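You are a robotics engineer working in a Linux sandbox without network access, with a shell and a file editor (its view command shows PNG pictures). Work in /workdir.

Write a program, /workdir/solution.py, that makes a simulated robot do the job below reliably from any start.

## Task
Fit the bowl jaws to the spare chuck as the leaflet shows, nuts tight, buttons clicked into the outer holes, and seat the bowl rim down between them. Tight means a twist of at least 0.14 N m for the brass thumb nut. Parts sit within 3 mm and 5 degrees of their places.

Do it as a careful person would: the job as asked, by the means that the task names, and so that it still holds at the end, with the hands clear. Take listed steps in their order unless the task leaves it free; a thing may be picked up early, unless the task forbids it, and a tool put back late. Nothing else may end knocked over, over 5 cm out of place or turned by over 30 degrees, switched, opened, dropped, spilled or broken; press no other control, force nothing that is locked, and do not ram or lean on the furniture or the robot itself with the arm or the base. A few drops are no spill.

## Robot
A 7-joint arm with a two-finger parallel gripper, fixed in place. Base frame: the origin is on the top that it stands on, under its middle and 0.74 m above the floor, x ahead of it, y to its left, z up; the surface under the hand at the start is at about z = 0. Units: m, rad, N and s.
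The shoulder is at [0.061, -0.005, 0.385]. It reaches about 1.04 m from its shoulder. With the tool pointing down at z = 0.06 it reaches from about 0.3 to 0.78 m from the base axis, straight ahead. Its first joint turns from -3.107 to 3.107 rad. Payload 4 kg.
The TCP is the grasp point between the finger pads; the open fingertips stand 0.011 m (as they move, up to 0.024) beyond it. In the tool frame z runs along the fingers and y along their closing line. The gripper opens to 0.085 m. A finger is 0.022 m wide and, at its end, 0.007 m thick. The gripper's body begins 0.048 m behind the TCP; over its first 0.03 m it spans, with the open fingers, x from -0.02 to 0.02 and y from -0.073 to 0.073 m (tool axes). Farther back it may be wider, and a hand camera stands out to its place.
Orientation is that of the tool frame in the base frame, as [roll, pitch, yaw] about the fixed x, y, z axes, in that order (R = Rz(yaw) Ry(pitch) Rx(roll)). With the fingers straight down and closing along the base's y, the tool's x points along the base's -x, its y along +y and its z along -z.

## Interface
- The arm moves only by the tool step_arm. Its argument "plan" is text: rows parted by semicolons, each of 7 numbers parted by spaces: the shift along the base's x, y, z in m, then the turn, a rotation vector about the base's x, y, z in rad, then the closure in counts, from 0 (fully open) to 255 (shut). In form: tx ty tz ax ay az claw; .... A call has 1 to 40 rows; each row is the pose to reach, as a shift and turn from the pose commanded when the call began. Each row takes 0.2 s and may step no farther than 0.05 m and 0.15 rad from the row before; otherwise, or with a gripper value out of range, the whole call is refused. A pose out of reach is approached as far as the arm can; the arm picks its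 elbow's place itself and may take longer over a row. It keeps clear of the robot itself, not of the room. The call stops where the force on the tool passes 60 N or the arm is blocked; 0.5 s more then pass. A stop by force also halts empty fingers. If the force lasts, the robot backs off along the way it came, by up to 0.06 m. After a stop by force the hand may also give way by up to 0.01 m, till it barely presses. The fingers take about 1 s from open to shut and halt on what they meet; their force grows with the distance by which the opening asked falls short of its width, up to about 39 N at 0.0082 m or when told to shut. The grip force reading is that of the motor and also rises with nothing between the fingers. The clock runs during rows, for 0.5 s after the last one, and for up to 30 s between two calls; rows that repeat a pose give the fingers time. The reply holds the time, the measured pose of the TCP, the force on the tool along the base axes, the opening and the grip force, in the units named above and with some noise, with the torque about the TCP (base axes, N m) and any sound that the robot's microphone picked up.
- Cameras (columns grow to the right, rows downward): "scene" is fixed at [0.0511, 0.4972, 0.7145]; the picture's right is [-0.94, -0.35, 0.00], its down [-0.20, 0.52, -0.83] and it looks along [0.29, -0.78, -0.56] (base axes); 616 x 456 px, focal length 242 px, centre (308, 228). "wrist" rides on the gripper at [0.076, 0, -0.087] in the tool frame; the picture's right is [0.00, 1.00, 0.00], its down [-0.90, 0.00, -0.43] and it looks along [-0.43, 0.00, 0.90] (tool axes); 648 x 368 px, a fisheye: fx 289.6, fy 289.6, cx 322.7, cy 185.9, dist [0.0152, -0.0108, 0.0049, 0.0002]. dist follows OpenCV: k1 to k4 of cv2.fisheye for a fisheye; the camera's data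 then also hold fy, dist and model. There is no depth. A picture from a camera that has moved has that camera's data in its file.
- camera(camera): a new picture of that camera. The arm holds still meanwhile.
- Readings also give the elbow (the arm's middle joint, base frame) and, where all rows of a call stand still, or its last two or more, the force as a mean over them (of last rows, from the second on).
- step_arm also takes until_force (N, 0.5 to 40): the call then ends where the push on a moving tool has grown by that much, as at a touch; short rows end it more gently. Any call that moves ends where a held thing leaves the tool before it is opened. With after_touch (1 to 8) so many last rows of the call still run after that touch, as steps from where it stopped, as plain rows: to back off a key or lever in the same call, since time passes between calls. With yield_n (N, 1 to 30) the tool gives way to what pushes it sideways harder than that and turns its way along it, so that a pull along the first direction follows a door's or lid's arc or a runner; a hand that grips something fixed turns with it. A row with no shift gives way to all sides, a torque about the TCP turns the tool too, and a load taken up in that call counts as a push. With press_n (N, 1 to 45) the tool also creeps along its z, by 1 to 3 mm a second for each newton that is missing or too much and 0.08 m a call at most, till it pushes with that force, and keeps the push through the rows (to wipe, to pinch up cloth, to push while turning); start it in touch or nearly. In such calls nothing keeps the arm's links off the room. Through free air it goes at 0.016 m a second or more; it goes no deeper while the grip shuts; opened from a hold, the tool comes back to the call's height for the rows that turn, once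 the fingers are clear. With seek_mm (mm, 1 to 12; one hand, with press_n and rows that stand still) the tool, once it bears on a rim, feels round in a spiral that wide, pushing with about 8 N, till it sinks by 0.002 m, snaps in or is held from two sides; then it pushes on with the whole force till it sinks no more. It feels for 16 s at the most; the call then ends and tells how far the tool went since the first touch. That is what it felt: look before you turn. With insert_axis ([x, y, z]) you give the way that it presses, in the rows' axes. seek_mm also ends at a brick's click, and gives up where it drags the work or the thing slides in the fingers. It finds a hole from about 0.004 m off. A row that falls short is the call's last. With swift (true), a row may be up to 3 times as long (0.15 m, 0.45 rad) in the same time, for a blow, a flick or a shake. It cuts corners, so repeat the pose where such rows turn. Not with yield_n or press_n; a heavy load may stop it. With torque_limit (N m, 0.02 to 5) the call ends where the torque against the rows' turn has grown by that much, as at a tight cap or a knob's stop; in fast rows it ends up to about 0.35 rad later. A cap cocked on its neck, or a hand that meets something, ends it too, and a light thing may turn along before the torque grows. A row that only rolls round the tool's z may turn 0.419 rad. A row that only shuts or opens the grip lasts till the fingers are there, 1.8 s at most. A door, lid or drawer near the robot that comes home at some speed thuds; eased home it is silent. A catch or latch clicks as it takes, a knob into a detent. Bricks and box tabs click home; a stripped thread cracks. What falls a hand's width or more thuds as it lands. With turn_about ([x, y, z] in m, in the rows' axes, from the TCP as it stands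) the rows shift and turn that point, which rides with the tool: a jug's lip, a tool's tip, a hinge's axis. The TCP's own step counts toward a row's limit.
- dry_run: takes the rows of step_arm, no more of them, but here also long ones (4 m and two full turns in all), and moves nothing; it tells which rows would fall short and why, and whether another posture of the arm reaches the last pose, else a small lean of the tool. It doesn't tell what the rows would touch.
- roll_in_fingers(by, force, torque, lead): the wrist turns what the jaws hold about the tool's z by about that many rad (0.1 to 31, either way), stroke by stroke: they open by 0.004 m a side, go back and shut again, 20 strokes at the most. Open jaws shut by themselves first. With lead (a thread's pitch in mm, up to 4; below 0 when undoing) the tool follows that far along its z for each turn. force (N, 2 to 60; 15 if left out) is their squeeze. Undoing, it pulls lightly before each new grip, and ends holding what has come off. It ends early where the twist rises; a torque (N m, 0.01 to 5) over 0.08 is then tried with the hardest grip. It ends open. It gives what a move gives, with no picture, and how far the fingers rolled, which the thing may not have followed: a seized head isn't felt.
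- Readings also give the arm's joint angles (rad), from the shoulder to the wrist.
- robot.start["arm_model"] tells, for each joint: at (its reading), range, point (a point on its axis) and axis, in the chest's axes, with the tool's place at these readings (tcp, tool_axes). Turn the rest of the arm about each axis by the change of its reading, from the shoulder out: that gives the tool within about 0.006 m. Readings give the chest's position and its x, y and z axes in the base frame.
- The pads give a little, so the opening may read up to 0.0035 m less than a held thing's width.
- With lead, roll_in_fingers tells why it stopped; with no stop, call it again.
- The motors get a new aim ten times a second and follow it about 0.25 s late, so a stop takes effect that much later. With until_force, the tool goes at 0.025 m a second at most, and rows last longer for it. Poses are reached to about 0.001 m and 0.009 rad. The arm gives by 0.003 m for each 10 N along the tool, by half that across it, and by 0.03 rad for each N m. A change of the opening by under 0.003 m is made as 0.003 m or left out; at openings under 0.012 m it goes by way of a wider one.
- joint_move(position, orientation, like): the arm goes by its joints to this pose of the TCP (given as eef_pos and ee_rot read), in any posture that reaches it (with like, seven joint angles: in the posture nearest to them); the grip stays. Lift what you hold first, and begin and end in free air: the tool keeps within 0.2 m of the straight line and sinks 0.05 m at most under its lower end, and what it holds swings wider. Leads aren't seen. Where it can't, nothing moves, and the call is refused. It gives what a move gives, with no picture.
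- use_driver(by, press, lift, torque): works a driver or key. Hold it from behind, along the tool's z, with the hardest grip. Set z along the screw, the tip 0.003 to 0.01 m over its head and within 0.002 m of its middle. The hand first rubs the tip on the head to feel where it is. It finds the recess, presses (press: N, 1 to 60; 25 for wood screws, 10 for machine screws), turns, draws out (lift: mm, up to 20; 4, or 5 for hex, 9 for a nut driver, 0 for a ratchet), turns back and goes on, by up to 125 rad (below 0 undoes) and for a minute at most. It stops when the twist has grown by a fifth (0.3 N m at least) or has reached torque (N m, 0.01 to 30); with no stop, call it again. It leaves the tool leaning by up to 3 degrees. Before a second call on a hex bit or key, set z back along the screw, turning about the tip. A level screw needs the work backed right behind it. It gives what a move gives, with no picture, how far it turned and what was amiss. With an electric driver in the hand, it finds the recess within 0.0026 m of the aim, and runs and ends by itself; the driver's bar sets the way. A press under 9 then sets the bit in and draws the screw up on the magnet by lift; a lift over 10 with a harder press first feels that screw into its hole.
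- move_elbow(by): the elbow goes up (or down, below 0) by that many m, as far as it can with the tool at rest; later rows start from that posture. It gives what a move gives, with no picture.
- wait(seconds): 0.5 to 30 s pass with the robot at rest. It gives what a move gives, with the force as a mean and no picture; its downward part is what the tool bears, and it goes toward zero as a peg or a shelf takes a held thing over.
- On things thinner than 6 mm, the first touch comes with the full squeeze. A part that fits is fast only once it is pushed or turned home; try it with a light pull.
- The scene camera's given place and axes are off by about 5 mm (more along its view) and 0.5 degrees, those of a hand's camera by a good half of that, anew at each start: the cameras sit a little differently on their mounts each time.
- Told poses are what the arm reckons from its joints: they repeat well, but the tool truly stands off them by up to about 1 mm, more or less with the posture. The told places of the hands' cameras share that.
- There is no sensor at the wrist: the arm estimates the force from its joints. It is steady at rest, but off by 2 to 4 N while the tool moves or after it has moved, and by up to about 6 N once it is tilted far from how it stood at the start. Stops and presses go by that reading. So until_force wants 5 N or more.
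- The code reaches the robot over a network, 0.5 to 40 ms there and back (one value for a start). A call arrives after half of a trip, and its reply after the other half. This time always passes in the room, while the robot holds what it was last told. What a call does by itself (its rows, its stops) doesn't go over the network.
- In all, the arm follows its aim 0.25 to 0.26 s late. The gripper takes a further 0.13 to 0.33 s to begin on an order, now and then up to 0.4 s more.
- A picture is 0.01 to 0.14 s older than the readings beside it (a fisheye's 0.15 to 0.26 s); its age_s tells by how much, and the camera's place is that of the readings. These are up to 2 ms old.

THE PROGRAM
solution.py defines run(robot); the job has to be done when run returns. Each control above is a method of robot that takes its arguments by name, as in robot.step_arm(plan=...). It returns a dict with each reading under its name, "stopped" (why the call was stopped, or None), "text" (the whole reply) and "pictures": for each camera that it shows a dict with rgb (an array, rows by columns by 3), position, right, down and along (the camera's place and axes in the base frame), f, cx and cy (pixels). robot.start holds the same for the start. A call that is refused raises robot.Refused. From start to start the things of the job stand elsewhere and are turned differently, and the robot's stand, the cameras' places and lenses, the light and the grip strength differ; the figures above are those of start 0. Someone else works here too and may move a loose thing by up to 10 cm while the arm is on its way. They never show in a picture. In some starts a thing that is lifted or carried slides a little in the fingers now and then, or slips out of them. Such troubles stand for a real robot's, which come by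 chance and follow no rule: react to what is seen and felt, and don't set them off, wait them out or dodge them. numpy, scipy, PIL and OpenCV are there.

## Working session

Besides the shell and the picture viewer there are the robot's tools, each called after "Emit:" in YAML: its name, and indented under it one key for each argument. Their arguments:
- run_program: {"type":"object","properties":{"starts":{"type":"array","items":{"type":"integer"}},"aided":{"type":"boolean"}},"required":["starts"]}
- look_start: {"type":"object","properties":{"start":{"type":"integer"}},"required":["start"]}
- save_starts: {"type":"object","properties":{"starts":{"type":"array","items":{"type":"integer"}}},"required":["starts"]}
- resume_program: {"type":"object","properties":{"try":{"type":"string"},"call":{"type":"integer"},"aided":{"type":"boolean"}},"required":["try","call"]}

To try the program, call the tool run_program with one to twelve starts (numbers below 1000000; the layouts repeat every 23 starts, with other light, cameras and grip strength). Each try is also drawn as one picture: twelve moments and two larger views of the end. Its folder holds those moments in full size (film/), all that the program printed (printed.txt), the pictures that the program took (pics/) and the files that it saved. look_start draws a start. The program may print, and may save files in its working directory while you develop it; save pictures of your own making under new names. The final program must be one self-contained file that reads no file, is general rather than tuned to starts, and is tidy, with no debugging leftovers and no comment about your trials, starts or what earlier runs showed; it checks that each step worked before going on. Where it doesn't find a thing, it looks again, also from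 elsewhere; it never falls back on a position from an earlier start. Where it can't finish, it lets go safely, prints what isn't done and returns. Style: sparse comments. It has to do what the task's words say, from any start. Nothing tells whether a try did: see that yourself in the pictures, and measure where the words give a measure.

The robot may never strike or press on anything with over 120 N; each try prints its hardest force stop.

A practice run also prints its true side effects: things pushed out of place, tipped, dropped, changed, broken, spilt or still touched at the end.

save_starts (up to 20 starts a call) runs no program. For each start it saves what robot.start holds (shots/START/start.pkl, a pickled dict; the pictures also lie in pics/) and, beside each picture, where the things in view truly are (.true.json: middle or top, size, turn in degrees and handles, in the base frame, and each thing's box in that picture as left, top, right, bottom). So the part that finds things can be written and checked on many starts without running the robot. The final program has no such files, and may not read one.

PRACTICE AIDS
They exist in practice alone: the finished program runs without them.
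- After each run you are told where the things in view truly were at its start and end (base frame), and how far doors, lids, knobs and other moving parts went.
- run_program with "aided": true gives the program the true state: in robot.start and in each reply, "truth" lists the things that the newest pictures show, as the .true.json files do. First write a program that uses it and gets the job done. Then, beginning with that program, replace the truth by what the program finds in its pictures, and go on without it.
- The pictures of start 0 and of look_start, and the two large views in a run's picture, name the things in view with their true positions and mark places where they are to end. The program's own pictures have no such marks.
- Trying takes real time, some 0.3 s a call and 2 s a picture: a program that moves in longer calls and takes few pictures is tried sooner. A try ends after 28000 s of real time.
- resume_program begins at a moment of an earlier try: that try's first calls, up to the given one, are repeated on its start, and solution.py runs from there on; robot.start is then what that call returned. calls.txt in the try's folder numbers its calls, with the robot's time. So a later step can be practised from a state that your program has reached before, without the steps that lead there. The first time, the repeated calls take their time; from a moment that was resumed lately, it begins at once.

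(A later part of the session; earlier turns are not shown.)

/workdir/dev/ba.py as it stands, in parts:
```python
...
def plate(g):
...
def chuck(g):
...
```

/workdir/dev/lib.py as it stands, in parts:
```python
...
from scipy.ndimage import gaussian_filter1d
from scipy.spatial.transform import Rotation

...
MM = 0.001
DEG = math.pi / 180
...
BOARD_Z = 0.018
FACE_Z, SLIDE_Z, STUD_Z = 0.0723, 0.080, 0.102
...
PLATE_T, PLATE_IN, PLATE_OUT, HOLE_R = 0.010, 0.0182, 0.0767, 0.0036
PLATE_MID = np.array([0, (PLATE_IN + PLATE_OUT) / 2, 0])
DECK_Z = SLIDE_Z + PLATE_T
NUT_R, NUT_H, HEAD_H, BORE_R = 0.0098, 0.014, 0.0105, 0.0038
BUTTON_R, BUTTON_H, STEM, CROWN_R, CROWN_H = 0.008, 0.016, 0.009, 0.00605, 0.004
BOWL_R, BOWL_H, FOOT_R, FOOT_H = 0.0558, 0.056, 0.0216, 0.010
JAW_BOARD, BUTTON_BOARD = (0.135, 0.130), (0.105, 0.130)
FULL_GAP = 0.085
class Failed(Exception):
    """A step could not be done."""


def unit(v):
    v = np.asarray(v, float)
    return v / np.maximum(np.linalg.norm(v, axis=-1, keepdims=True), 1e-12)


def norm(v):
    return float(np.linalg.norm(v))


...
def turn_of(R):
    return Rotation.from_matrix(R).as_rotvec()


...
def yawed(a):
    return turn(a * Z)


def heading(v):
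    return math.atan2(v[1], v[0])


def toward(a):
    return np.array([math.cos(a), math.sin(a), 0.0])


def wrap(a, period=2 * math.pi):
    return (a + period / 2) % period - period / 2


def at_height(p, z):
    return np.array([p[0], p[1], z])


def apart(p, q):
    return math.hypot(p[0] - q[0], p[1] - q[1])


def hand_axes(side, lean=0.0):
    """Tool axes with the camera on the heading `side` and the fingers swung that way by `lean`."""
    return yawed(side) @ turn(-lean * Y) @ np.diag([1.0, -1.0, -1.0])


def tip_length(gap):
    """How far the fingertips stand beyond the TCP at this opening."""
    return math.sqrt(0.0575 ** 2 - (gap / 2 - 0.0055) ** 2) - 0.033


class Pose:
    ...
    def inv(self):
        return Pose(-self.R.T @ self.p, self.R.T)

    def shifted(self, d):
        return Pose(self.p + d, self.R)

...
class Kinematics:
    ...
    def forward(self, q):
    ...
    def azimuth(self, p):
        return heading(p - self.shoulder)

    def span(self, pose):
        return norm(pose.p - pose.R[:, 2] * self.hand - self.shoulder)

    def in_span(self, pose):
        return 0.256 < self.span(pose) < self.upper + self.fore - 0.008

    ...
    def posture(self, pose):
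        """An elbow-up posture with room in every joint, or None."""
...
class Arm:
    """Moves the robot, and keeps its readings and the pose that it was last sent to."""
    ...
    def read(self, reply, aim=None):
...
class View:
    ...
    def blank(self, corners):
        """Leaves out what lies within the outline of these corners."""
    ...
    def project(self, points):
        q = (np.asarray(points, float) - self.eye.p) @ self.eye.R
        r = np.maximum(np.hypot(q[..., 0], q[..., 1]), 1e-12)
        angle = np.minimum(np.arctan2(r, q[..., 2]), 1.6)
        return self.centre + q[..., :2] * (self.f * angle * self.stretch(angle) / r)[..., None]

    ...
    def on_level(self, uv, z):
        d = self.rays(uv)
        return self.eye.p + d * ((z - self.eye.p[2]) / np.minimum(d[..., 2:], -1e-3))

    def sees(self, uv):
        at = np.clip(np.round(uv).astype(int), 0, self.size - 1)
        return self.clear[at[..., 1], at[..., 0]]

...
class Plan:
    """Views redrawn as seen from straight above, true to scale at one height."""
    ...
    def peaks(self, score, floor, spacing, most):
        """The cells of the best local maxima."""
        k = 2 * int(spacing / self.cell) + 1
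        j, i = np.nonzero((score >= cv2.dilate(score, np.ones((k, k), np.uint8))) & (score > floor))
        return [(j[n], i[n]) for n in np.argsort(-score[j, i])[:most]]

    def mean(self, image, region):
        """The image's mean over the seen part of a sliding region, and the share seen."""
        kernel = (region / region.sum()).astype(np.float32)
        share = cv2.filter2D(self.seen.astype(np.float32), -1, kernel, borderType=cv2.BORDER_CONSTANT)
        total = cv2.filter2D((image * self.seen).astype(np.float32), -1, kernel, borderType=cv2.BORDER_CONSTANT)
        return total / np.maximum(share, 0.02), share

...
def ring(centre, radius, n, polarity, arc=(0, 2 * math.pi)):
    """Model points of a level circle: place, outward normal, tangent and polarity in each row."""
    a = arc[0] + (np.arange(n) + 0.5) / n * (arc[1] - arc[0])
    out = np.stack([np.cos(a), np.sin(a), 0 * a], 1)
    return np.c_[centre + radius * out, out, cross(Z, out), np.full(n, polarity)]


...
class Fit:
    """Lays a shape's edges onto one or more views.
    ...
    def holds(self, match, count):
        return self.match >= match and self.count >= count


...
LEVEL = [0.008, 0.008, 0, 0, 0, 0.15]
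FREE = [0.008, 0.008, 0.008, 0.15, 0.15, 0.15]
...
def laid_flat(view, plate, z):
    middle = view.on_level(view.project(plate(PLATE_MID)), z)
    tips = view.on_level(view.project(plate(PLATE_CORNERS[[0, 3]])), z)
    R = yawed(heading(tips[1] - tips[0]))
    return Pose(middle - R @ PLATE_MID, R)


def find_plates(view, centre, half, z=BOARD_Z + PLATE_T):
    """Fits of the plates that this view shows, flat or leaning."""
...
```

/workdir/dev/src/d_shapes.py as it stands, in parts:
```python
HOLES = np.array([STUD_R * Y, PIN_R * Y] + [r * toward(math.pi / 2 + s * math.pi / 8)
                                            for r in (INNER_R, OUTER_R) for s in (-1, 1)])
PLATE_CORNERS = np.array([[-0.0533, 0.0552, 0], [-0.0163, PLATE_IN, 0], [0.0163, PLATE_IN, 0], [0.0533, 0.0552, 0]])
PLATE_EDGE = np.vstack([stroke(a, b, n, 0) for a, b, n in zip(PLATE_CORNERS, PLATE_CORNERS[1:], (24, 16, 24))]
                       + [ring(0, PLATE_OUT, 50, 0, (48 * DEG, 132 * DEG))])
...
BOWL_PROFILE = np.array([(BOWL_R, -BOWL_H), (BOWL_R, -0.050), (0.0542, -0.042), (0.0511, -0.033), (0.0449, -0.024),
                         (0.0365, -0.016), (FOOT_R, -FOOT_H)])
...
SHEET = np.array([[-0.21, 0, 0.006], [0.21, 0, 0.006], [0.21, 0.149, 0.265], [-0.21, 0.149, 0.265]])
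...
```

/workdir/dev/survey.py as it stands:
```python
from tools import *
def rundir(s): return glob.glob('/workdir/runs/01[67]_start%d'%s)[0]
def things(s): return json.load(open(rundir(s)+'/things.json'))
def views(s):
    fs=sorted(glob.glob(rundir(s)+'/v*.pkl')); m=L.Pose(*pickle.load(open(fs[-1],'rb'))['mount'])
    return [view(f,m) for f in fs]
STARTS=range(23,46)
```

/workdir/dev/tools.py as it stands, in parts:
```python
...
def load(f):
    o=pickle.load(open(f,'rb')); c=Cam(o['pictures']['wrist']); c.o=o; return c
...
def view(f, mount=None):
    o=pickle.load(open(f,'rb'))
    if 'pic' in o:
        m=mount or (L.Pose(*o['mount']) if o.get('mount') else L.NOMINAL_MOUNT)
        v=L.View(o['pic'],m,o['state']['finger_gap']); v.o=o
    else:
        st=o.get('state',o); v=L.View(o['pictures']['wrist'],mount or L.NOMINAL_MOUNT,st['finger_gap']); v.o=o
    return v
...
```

```bash
cd /workdir/runs; grep -h -A1 "roll_in" 01[1-4]_start0/log.txt | sed 's/joint angles[^|]*|//; s/ee_rot[^|]*|//' | cut -c1-520 | head -30; grep -h -A1 "until_force" 015_start0/log.txt | cut -c1-500 | head -6; grep -h "snap" 015_start0/log.txt | cut -c1-400 | head -3; python3 -c "
import pickle;s=pickle.load(open('../shots/0/start.pkl','rb'));print(s.keys(),s['arm_model']['range'])"
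```

```text
21 roll_in_fingers {'by': 31, 'lead': 1.0, 'torque': 0.2}
     -> time_s: 203.0 | eef_pos: [0.4785, -0.0895, 0.1214] |  contact_force: [-0.2, 0.6, -0.9] | mean force: [-0.4, 0.56, -0.86] | moment: [0.03, 0.14, -0.05] | finger_gap: 0.0317 | grip_force: 0.2 |  fingers rolled: 16.232 | strokes: 6
--
23 roll_in_fingers {'by': 31, 'lead': 1.0, 'torque': 0.2}
     -> time_s: 275.6 | eef_pos: [0.4786, -0.089, 0.1197] |  contact_force: [-0.2, 1.7, -0.6] | mean force: [-0.21, 1.58, -0.72] | moment: [-0.15, 0.1, -0.01] | finger_gap: 0.0317 | grip_force: 0.1 |  fingers rolled: 15.708 | strokes: 6
--
25 roll_in_fingers {'by': 31, 'lead': 1.0, 'torque': 0.2}
     -> time_s: 314.9 | eef_pos: [0.4784, -0.0891, 0.1213] |  contact_force: [0.4, 0.5, -2.4] | mean force: [0.41, 0.39, -2.38] | moment: [0.11, 0.19, -0.06] | finger_gap: 0.0317 | grip_force: 0.1 |  fingers rolled: 5.603 | strokes: 4 | stopped: the twist at the wrist rose to the torque asked for
--
39 roll_in_fingers {'by': 3, 'lead': 1.0, 'torque': 0.3}
     -> time_s: 369.5 | eef_pos: [0.4784, -0.0891, 0.1169] |  contact_force: [0.1, -1.0, 0.6] | mean force: [-0.01, -1.26, 0.68] | moment: [0.48, 0.01, 0.03] | finger_gap: 0.0317 | grip_force: 0.1 |  fingers rolled: 1.012 | strokes: 4 | stopped: the twist at the wrist rose to the torque asked for
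--
41 roll_in_fingers {'by': 3, 'lead': 1.0, 'torque': 0.5}
     -> time_s: 389.9 | eef_pos: [0.4789, -0.0889, 0.1177] |  contact_force: [-0.1, 0.0, -1.2] | mean force: [-0.18, 0.02, -1.23] | moment: [0.04, 0.12, 0.01] | finger_gap: 0.0317 | grip_force: 0.1 |  fingers rolled: 3.002 | strokes: 3
--
43 roll_in_fingers {'by': 3, 'lead': 1.0, 'torque': 1.0}
     -> time_s: 407.3 | eef_pos: [0.4794, -0.0893, 0.1179] |  contact_force: [0.9, 1.6, -0.6] | mean force: [0.9, 1.57, -0.62] | moment: [-0.1, 0.28, 0.13] | finger_gap: 0.0317 | grip_force: 0.0 |  fingers rolled: 3.002 | strokes: 2
19 step_arm {'until_force': 5, 'rows': (16, ' 0.00000 0.00000 -0.01600 0.00000 0.00000 0.00000 255')}
     -> time_s: 339.5 | eef_pos: [0.443, -0.0936, 0.1255] | ee_rot: [3.141, 0.0, 0.302] | contact_force: [-0.1, 0.0, -0.2] | moment: [0.23, 0.11, 0.02] | finger_gap: 0.016 | grip_force: 38.6 | joint angles: [-0.251, 0.658, -0.012, 2.032, 0.017, 0.452, 0.529] | stopped in row 11: the force on the tool changed by as much as was asked; the commanded pose now lies on the row's line, as far along as the tool got
--
67 step_arm {'until_force': 5, 'rows': (16, ' 0.00000 0.00000 -0.01600 0.00000 0.00000 0.00000 255')}
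     -> time_s: 379.0 | eef_pos: [0.481, -0.1259, 0.1259] | ee_rot: [3.138, 0.002, 0.301] | contact_force: [0.7, -0.6, 1.1] | moment: [0.27, 0.12, -0.08] | finger_gap: 0.016 | grip_force: 38.4 | joint angles: [-0.297, 0.712, -0.007, 1.88, 0.016, 0.55, 0.578] | stopped in row 10: the force on the tool changed by as much as was asked; the commanded pose now lies on the row's line, as far along as the tool got
     -> time_s: 351.4 | eef_pos: [0.4431, -0.0936, 0.1189] | ee_rot: [3.142, 0.002, 0.302] | contact_force: [-2.1, 0.6, 6.6] | mean force: [-2.06, 0.61, 6.36] | moment: [0.21, 0.15, 0.24] | finger_gap: 0.016 | grip_force: 39.0 | joint angles: [-0.25, 0.674, -0.01, 2.033, 0.017, 0.435, 0.527] | heard: snap
## push [-0.0001 -0.001   0.0005] ['contact_force: [-2.1, 0.6, 6.6]', 'finger_gap: 0.016', 'grip_force: 39.0', 'heard: snap'] [([0.443, -0.094, 0.094], 0, [0.081, 0.106])]
     -> time_s: 382.0 | eef_pos: [0.4818, -0.1257, 0.118] | ee_rot: [3.138, -0.004, 0.302] | contact_force: [-6.1, 1.2, 25.4] | mean force: [-4.74, 0.87, 20.7] | moment: [0.5, 0.27, 0.1] | finger_gap: 0.016 | grip_force: 39.3 | joint angles: [-0.298, 0.73, -0.01, 1.885, 0.016, 0.524, 0.579] | heard: snap
dict_keys(['stopped', 'text', 'time_s', 'eef_pos', 'ee_rot', 'contact_force', 'moment', 'finger_gap', 'grip_force', 'joint angles', 'elbow', 'chest position', 'chest axes', 'pictures', 'arm_model']) [[-3.05433, 3.05433], [-2.19911, 2.19911], [-3.05433, 3.05433], [0.03491, 2.53073], [-3.05433, 3.05433], [-2.04204, 2.04204], [-3.05433, 3.05433]]
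```

```bash
cd /workdir/dev; python3 - <<'E'
s=open('src/a_geom.py').read()
s=s.replace("from scipy.spatial.transform","from scipy.spatial import ConvexHull\nfrom scipy.spatial.transform")
s=s.replace('''    """A step could not be done."""
''','''    """The job cannot go on."""


class Setback(Exception):
    """A step went wrong and may be tried again."""
''')
open('src/a_geom.py','w').write(s)

s=open('src/d_shapes.py').read()
s+='''

def turned_hull(profile, n=8):
    return np.vstack([ring(z * Z, r / math.cos(math.pi / n), n, 0)[:, :3] for r, z in profile])


class Kind:
    """A kind of part. Its origin lies in its top; `holds` are (middle, turn, width) of the ways to pinch it."""

    def __init__(self, name, count, shape, hull, height, holds, depths, play):
        self.name, self.count, self.shape, self.hull, self.height = name, count, shape, hull, height
        self.holds, self.depths, self.play = holds, np.array(depths) * MM, play
        self.middle = holds[0][0]
        self.radius = max(apart(p, self.middle) for p in hull)


def round_holds(radius):
    return [(np.zeros(3), a * DEG, 2 * radius) for a in range(0, 360, 15)]


PLATE_RIM = np.vstack([PLATE_CORNERS, PLATE_EDGE[[12, 52, 68, 78, 89, 99, 109], :3], PLATE_MID])
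PLATE_HOLDS = [(PLATE_MID, 0, PLATE_OUT - PLATE_IN)] + [
    (yawed(s * math.pi / 4) @ [s * 0.0385, 0.0365, 0], s * math.pi / 4, 0.0703) for s in (-1, 1)]
PLATE = Kind('jaw plate', 4, plate_shape, np.vstack([PLATE_RIM, PLATE_RIM - PLATE_T * Z]), PLATE_T,
             [(p, a + flip, w) for p, a, w in PLATE_HOLDS for flip in (0, math.pi)], (8.5, 7, 5.5, 4.5), 0.010)
NUT = Kind('thumb nut', 4, nut_shape, turned_hull([(NUT_R, 0), (NUT_R, -NUT_H)]), NUT_H,
           round_holds(0.0104), (11, 9, 6), 0.011)
BUTTON = Kind('button', 8, button_shape, turned_hull([(BUTTON_R, 0), (BUTTON_R, -BUTTON_H), (0.003, -BUTTON_H - STEM)]),
              BUTTON_H, round_holds(BUTTON_R), (12.5, 10), 0.012)
BOWL = Kind('bowl', 1, bowl_shape, turned_hull([*BOWL_PROFILE[::2], (FOOT_R, 0)], 12), BOWL_H,
            round_holds(FOOT_R), (9, 7), 0.016)
KINDS = (PLATE, NUT, BUTTON, BOWL)


class Part:
    def __init__(self, kind, pose):
        self.kind, self.pose = kind, pose
        self.middle = pose(kind.middle)
        self.solid = solid(pose(kind.hull))


def solid(points):
    """The planes that bound these points."""
    return np.unique(ConvexHull(points).equations.round(6), axis=0)
'''
open('src/d_shapes.py','w').write(s)

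s=open('src/e_find.py').read()
s+='''

def blobs(plan, image, radius, floor):
    """Places where a disc of this radius stands out in the image, and by how much."""
    n = int((radius + 0.012) / plan.cell)
    r = np.hypot(*np.meshgrid(np.arange(-n, n + 1), np.arange(-n, n + 1))) * plan.cell
    (inside, seen), (around, _) = plan.mean(image, r < 0.9 * radius), plan.mean(image, (r > radius + 0.005) & (r < radius + 0.012))
    score = (inside - around) * (seen > 0.7)
    return [(plan.places[c], score[c]) for c in plan.peaks(score, floor, radius, 14)]


def find_parts(view, room, kind, centre, half):
    """The parts of one kind that this view shows near a place."""
    if kind is PLATE:
        return [Part(PLATE, room.rested(view, fit.pose)) for fit in find_plates(view, centre, half)]
    sunk = 0.04 if kind is BOWL else 0.004
    plan = Plan([view], centre, half + kind.radius, 3 * MM if kind is BOWL else 1.2 * MM, BOARD_Z + kind.height - sunk)
    image, floor = (plan.yellow - plan.red, 0.12) if kind is NUT else (plan.red, 0.45)
    parts = []
    for place, score in blobs(plan, image, kind.radius * 0.95, floor):
        top = room.landing(view, place, kind.height - sunk) + sunk * Z
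        fit = Fit([view], kind.shape, Pose(top), [0.005, 0.005, 0, 0, 0, 0], (6, 4, 2.5, 1.5, 1.5))
        if fit.count > 45 and fit.match + 0.3 * min(score, 1) > 0.75:
            parts.append(Part(kind, fit.pose))
    return parts
'''
open('src/e_find.py','w').write(s)
E
cat > src/f_room.py <<'E'


def box(low, high):
    return np.array(list(itertools.product(*zip(low, high))), float)


def hand_points(gap):
    """Spheres (place and radius) that cover the fingers and the hand, in the tool's frame."""
    h, t = gap / 2, tip_length(gap)
    pad = np.array([(0, 0), (3.5, 0), (7, 0), (0, 6), (8.5, 6), (0, 13), (11, 13), (0, 23), (14, 23), (0, 36), (14, 36)]) * MM
    link = np.array([(8, 44), (24, 44), (28, 60)]) * MM
    points = [[x * MM, s * (h + y), t - z, 0] for s in (-1, 1) for x in (-11, -5.5, 0, 5.5, 11) for y, z in pad]
    points += [[x, s * (h + y), t - z, 0.008] for s in (-1, 1) for x in (-0.013, 0.013) for y, z in link]
    points += [[0, s * y, -0.075, 0.024] for s in (-1, 1) for y in (0.02, 0.05)]
    points += [[0, 0, z, 0.046] for z in (-0.115, -0.16, -0.21, -0.26)] + [[-0.04, 0, -0.1, 0.024]]
    points += [[0.082, 0, -0.098, 0.024]] + [[0.057, y, -0.148, 0.026] for y in (-0.03, 0, 0.03)]
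    return np.array(points)


class Room:
    """What stands on the bench, as convex solids."""

    def __init__(self, kin):
        self.kin = kin
        self.chuck = self.leaflet = None
        self.boards, self.pegs = {}, []
        self.loose, self.fitted = [], []
        foot = at_height(kin.shoulder, 0)
        self.stand = [np.array([[0, 0, 1.0, 0]]), solid(foot + box((-0.16, -0.13, 0.05), (0.075, 0.225, 0.1))),
                      solid(foot + turned_hull([(0.055, 0), (0.06, 0.43)]))]
        self.rebuild()

    def rebuild(self):
        self.fixed = self.stand + [solid(p + box((-0.003, -0.003, 0), (0.003, 0.003, 0.007))) for p in self.pegs]
        self.fixed += [solid(pose(box((-x, -y, 0), (x, y, BOARD_Z)))) for (x, y), pose in self.boards.items()]
        if self.leaflet:
            self.fixed.append(solid(self.leaflet(np.vstack([SHEET, box((-0.21, 0, 0), (0.21, 0.195, 0.006))]))))
        if self.chuck:
            self.fixed += [solid(self.chuck(turned_hull(profile, 12))) for profile in
                           ([(0.07, 0), (0.07, 0.02)], [(0.059, 0), (0.059, SLIDE_Z)])]
            self.fixed += [solid(self.seat(k)(hole + box((-0.003, -0.003, -PLATE_T), (0.003, 0.003, top))))
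                           for k in range(4) for hole, top in zip(HOLES, (STUD_Z - DECK_Z, 0))]

    def seat(self, k):
        return self.chuck @ Pose(DECK_Z * Z, yawed(k * math.pi / 2))

    def parts(self, kind, fitted=False):
        return [part for part in (self.fitted if fitted else self.loose) if part.kind is kind]

    def floor(self, p):
        """The height of the surface at this place."""
        if self.chuck and apart(p, self.chuck.p) < PLATE_OUT and len(self.parts(PLATE, True)) == 4:
            return DECK_Z
        on_board = any(np.all(np.abs(pose.inv()(p)[:2]) < half) for half, pose in self.boards.items())
        return BOARD_Z if on_board else 0.0

    def landing(self, view, place, height):
        """Where the line of sight through a place comes within this height of a surface."""
        for level in (DECK_Z, BOARD_Z, 0.0):
            p = view.on_level(view.project(place), level + height)
            if self.floor(p) >= level:
                return p

    def rested(self, view, plate):
        """A plate's pose, made exact where it lies flat."""
        level = self.floor(plate(PLATE_MID)) + PLATE_T
        if plate.tilt < 8 * DEG and abs(plate(PLATE_MID)[2] - level) < 0.006:
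            fit = Fit([view], plate_shape, laid_flat(view, plate, level), LEVEL, (2, 1.5, 1.5))
            if fit.match > Fit([view], plate_shape, plate, FREE, (1.5,)).match - 0.06:
                return fit.pose
        return plate

    def gauge(self, without=None):
        """A function that tells how far spheres are from everything but one part."""
        solids = self.fixed + [part.solid for part in self.loose + self.fitted if part is not without]
        planes, starts = np.vstack(solids), np.cumsum([0] + [len(s) for s in solids[:-1]])

        def clearance(pose, spheres):
            outside = np.maximum.reduceat(pose(spheres[:, :3]) @ planes[:, :3].T + planes[:, 3], starts, axis=1)
            return float(np.min(outside.min(1) - spheres[:, 3]))
        return clearance

    def forearm(self, q):
        """The tool's pose at these joint angles, and spheres round the forearm in its frame."""
        pose, joints, _ = self.kin.forward(q)
        return pose, np.c_[pose.inv()(np.linspace(joints[3], joints[5], 6)), np.full(6, 0.06)]

    def note(self, view, kind, found):
        """Takes in the parts that a view shows."""
        found = [part for part in found if all(norm(part.middle - other.middle) > 0.008 for other in self.parts(kind, True))]
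        near = min(kind.radius * 1.6, 0.04)
        old = [part for part in self.parts(kind) if all(apart(part.middle, new.middle) > near for new in found)]
        old.sort(key=lambda part: view.sees(view.project(part.pose(kind.hull))).mean())
        self.loose = [part for part in self.loose if part.kind is not kind]
        self.loose += (found + old)[:kind.count - len(self.parts(kind, True))]
E
cat > src/g_plan.py <<'E'


class Grip:
    """A way to hold a part: the tool's pose in the part's frame."""

    def __init__(self, kind, hold, lean, depth):
        middle, angle, self.width = hold
        self.opening, self.lean = self.width + kind.play, lean
        self.square = kind is not PLATE or (self.width < 0.06 and abs(lean) < 23 * DEG)
        corner = -0.011 * np.clip(lean / (35 * DEG), -1, 1)
        R = hand_axes(angle, lean)
        anchor = middle - (depth - (0.011 - abs(corner)) * abs(math.sin(lean))) * Z
        self.tool = Pose(anchor - R @ [corner, 0, tip_length(self.width)], R)
        self.cost = (2 * abs(lean) + 1.5 * max(-lean, 0) + 150 * (kind.depths[0] - depth)
                     + (0 if self.square else 1.0) + (0.8 if kind is PLATE and self.width > 0.06 else 0))


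def grips_of(kind):
    leans = np.arange(-30, 66 if kind is PLATE else 41, 5) * DEG
    return sorted((Grip(kind, hold, lean, depth) for hold in kind.holds for lean in leans for depth in kind.depths),
                  key=lambda grip: grip.cost)


GRIPS = {kind: grips_of(kind) for kind in KINDS}


class Planner:
    """Chooses poses and paths that the arm can reach and that touch nothing."""

    def __init__(self, arm, room):
        self.arm, self.room, self.kin = arm, room, arm.kin

    def effort(self, pose, spheres, clearance, margin):
        """What it costs to go to a pose; None where it is out of reach or too tight."""
        if not self.kin.in_span(pose):
            return None
        room = clearance(pose, spheres)
        q = self.kin.posture(pose) if room > margin else None
        if q is None or clearance(*self.room.forearm(q)) < 0:
            return None
        return (0.05 * np.abs(q - self.arm.q).max() + 100 * max(margin + 2 * MM - room, 0)
                + max(abs(q[6]) - 2.4, 0) + abs(q[2]))

    def approachable(self, pose, way, spheres, clearance):
        steps = [pose.shifted(way * d) for d in (0.01, 0.02, 0.035, 0.06)]
        return all(self.kin.in_span(p) and clearance(p, spheres) > 0.5 * MM for p in steps[:3]) and \
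            self.kin.posture(steps[2]) is not None

    def grip(self, part, among=None):
        """The best grip for a loose part, with its cost."""
        clearance, best = self.room.gauge(part), (math.inf, None)
        for grip in among or GRIPS[part.kind]:
            if grip.cost > best[0]:
                break
            pose, wide = part.pose @ grip.tool, hand_points(grip.opening) if self.kin.in_span(part.pose @ grip.tool) else None
            if wide is None:
                continue
            cost = self.effort(pose, np.vstack([wide, hand_points(grip.width)]), clearance, 0.6 * MM)
            if cost is None or cost + grip.cost > best[0] or not self.approachable(pose, way_out(part), wide, clearance):
                continue
            if part.kind is PLATE and grip.square and self.seating(PLATE, grip, grip.tool.inv()) is None:
                cost += 1.0
            best = min(best, (cost + grip.cost, grip), key=lambda option: option[0])
        return best

    def seats(self, kind):
        """The places that are still free for this kind."""
        room = self.room
        if kind is PLATE:
            seats = [room.seat(k) for k in range(4)]
        elif kind is NUT:
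            seats = [Pose(room.seat(k)(HOLES[0] + NUT_H * Z)) for k in range(4)]
        elif kind is BUTTON:
            seats = [Pose(plate.pose(hole + BUTTON_H * Z)) for plate in room.parts(PLATE, True) for hole in HOLES[4:]]
        else:
            seats = [Pose(room.chuck((DECK_Z + BOWL_H) * Z))]
        return [seat for seat in seats if all(apart(seat(kind.middle), part.middle) > 0.01 for part in room.parts(kind, True))]

    def seating(self, kind, grip, held):
        """The free seat that is best reached with a part held so."""
        clearance, options = self.room.gauge(), []
        spheres = hand_points(grip.opening)
        for seat in self.seats(kind):
            for angle in [0] if kind is PLATE else np.arange(0, 360, 15) * DEG:
                place = seat @ Pose((0, 0, 0), yawed(angle))
                pose = place @ held.inv()
                cost = self.effort(pose, spheres, clearance, 0.3 * MM)
                if cost is not None and self.kin.posture(pose.shifted(0.05 * Z)) is not None:
                    options.append((cost + 0.3 * abs(wrap(heading(pose.R[:, 0]) - self.kin.azimuth(pose.p))), place))
        return min(options, key=lambda option: option[0], default=(0, None))[1]

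    def parking(self, kind, grip, held):
        """A free, level place to put a part down, where it can be taken squarely."""
        clearance, options = self.room.gauge(), []
        footprint = np.c_[kind.hull[kind.hull[:, 2] == 0], np.zeros(np.sum(kind.hull[:, 2] == 0))]
        for (half, board), x, y in itertools.product(self.room.boards.items(), *[np.arange(-0.2, 0.21, 0.025)] * 2):
            spot = board([x, y, 0])
            radius = apart(spot, self.kin.shoulder)
            for angle in np.arange(0, 360, 30) * DEG if 0.3 < radius < 0.7 else ():
                level = self.room.floor(spot)
                place = Pose(at_height(spot, level + kind.height), yawed(angle)) @ Pose(-kind.middle)
                options.append((norm(spot - self.arm.pose.p) + 0.3 * (level == 0) + 0.1 * norm(turn_of((place @ held.inv()).R @ self.arm.pose.R.T)),
                                level, place))
        for _, level, place in sorted(options, key=lambda option: option[0]):
            rim = kind.middle + (kind.hull - kind.middle) * 1.35
            if any(self.room.floor(p) != level for p in place(rim)):
                continue
            if clearance(place.shifted((0.004 - kind.height) * Z), np.c_[rim * [1, 1, 0], np.zeros(len(rim))]) < 0.0039:
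                continue
            pose = (place @ held.inv()).shifted(3 * MM * Z)
            if self.effort(pose, hand_points(grip.opening), clearance, 0.5 * MM) is None:
                continue
            again = self.grip(Part(kind, place))[1]
            if again and again.square and self.approachable(pose, Z, hand_points(grip.opening), clearance):
                return place
        return None

    def vantage(self, point, distance):
        """A pose from which the camera looks down on a point."""
        clearance, spheres, options = self.room.gauge(), hand_points(FULL_GAP), []
        spot = self.arm.mount(unit([0, -0.12, 1]) * distance)
        for side, lean in itertools.product(np.arange(-3, 4) * 0.8, np.arange(0, 1.1, 0.16)):
            R = hand_axes(self.kin.azimuth(point) + side, lean)
            cost = self.effort(Pose(point - R @ spot, R), spheres, clearance, 0.025)
            if cost is not None:
                options.append((cost + abs(lean - 0.32) + 0.03 * abs(side), Pose(point - R @ spot, R)))
        return min(options, key=lambda option: option[0], default=(0, None))[1]

    def raised(self, pose, z):
        if pose.p[2] >= z:
            return pose
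        out = toward(self.kin.azimuth(pose.p)) * (-1 if self.kin.span(pose) > 0.5 else 1)
        poses = (Pose(at_height(pose.p, z) + d * out, pose.R) for d in np.arange(0, 0.2, 0.01))
        return next((p for p in poses if self.kin.in_span(p)), pose)

    def route(self, goal, spheres):
        """The stops of the lowest clear way to a goal, by the joints."""
        clearance, best = self.room.gauge(), (-math.inf, None)
        start = self.arm.pose
        need = min(0.015, clearance(start, spheres) - MM, clearance(goal, spheres) - MM)
        for z in (0, 0.1, 0.13, 0.16, 0.19, 0.23, 0.28, 0.34):
            stops = [p for p in (self.raised(start, z), self.raised(goal, z)) if p is not start and p is not goal] + [goal]
            postures = [self.arm.q] + [self.kin.posture(p) for p in stops]
            if any(q is None for q in postures):
                continue
            least = math.inf
            for a, b in zip(postures, postures[1:]):
                for q in np.linspace(a, b, 2 + int(np.abs(b - a).max() / 0.025))[1:]:
                    pose, forearm = self.room.forearm(q)
                    least = min(least, clearance(pose, np.vstack([spheres, forearm])))
                    if least < min(need, best[0]):
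                        break
            if least >= need:
                return stops
            best = max(best, (least, stops), key=lambda option: option[0])
        return best[1] if best[0] > 0.002 else None


def way_out(part):
    return part.pose.R[:, 2] if part.pose.tilt < 45 * DEG else Z
E
./build.sh ex8.py; cat > q.py <<'E'
from survey import *
from lib import *
import time
D=pickle.load(open('plates.pkl','rb')); RR=pickle.load(open('rooms.pkl','rb'))
class Rb: start=pickle.load(open('../shots/0/start.pkl','rb'))
arm=Arm(Rb)
def world(s):
    room=Room(arm.kin); c,j,b,l=[Pose(*x) for x in RR[s]]
    room.chuck=c; room.boards={JAW_BOARD:j,BUTTON_BOARD:b}; room.leaflet=l
    vs=views(s); k=[i for i,v in enumerate(vs) if abs(v.eye.p[2]-0.38)<0.012 and i>5][0]
    for v,B in [(vs[k],b)]+[(v,j) for v in vs[k+1:]]:
        v.blank(l(SHEET))
        for kind in KINDS: room.note(v,kind,find_parts(v,room,kind,B.p,0.24))
    side=np.sign(np.mean([j.inv()(n.middle)[1] for n in room.parts(NUT)]))
    room.pegs=[j([x,0.1*side,BOARD_Z]) for x in (-.09,-.03,.03,.09)]
    room.rebuild(); return room
if __name__=='__main__':
  for s in STARTS:
    t=time.time(); room=world(s); t1=time.time(); P=Planner(arm,room); txt=''
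    n=[len(room.parts(k)) for k in KINDS]
    for kind in KINDS:
        worst=0
        while room.parts(kind):
            (c,g),part=min(((P.grip(p),p) for p in room.parts(kind)),key=lambda o:o[0][0])
            room.loose.remove(part)
            if g is None: txt+=' NONE(%s r%.2f t%d)'%(kind.name,apart(part.middle,arm.kin.shoulder),part.pose.tilt/DEG); continue
            if kind is PLATE and (c>0.9): 
                txt+=' [t%d w%d l%d c%.1f%s]'%(part.pose.tilt/DEG,g.width*1000,g.lean/DEG,c,'' if g.square else ' park %s'%(P.parking(kind,g,g.tool.inv()) is not None))
            worst=max(worst,abs(g.lean))
        txt+=' %s %d'%(kind.name[-3:],worst/DEG)
    print(s%23,n,txt,'%.0f %.0f'%(t1-t,time.time()-t1))
E
python3 q.py
```

```text
0 [4, 4, 8, 1]  [t28 w70 l45 c3.5 park True] ate 45 nut 14 ton 0 owl 10 2 2
1 [4, 4, 8, 1]  ate 0 nut 5 ton 0 owl 10 2 2
2 [4, 4, 8, 1]  ate 10 nut 20 ton 0 owl 10 2 2
3 [4, 4, 8, 1]  ate 0 nut 10 ton 0 owl 10 2 3
4 [4, 4, 8, 1]  ate 5 nut 14 ton 0 owl 5 1 2
5 [4, 4, 8, 1]  [t29 w70 l50 c4.3 park True] ate 50 nut 0 ton 5 owl 0 3 2
6 [4, 4, 8, 1]  ate 5 nut 14 ton 0 owl 10 1 2
7 [4, 4, 8, 1]  ate 5 nut 14 ton 0 owl 5 2 2
8 [4, 4, 8, 1]  ate 5 nut 20 ton 14 owl 14 1 2
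9 [4, 4, 8, 1]  [t23 w70 l50 c3.7 park True] ate 50 nut 20 ton 0 owl 0 2 2
10 [4, 4, 8, 1]  ate 0 nut 5 ton 0 owl 10 1 2
11 [4, 4, 8, 1]  ate 10 nut 14 ton 0 owl 5 2 2
12 [4, 4, 8, 1]  [t14 w58 l35 c2.3 park True] ate 35 nut 14 ton 0 owl 5 2 2
13 [4, 4, 8, 1]  [t0 w58 l35 c2.5 park True] ate 35 nut 20 ton 0 owl 5 1 2
14 [4, 4, 8, 1]  NONE(jaw plate r0.78 t3) ate 0 nut 14 ton 0 owl 5 1 2
15 [4, 4, 8, 1]  [t31 w70 l40 c3.4 park True] ate 40 nut 14 ton 0 owl 5 2 2
16 [4, 4, 8, 1]  ate 0 nut 10 ton 0 owl 10 2 2
17 [4, 4, 8, 1]  [t37 w70 l65 c4.8 park True] ate 65 nut 10 ton 0 owl 5 3 2
18 [4, 4, 8, 1]  ate 10 nut 20 ton 0 owl 5 1 2
19 [4, 4, 8, 1]  [t19 w58 l25 c2.0 park True] ate 25 nut 5 ton 0 owl 10 2 2
20 [4, 4, 8, 1]  [t20 w70 l50 c3.8 park True] ate 50 nut 14 ton 0 owl 10 2 2
21 [4, 4, 8, 1]  ate 10 nut 14 ton 5 owl 10 1 2
22 [4, 4, 8, 1]  [t34 w70 l35 c3.2 park True] ate 35 nut 14 ton 5 owl 5 2 3
```

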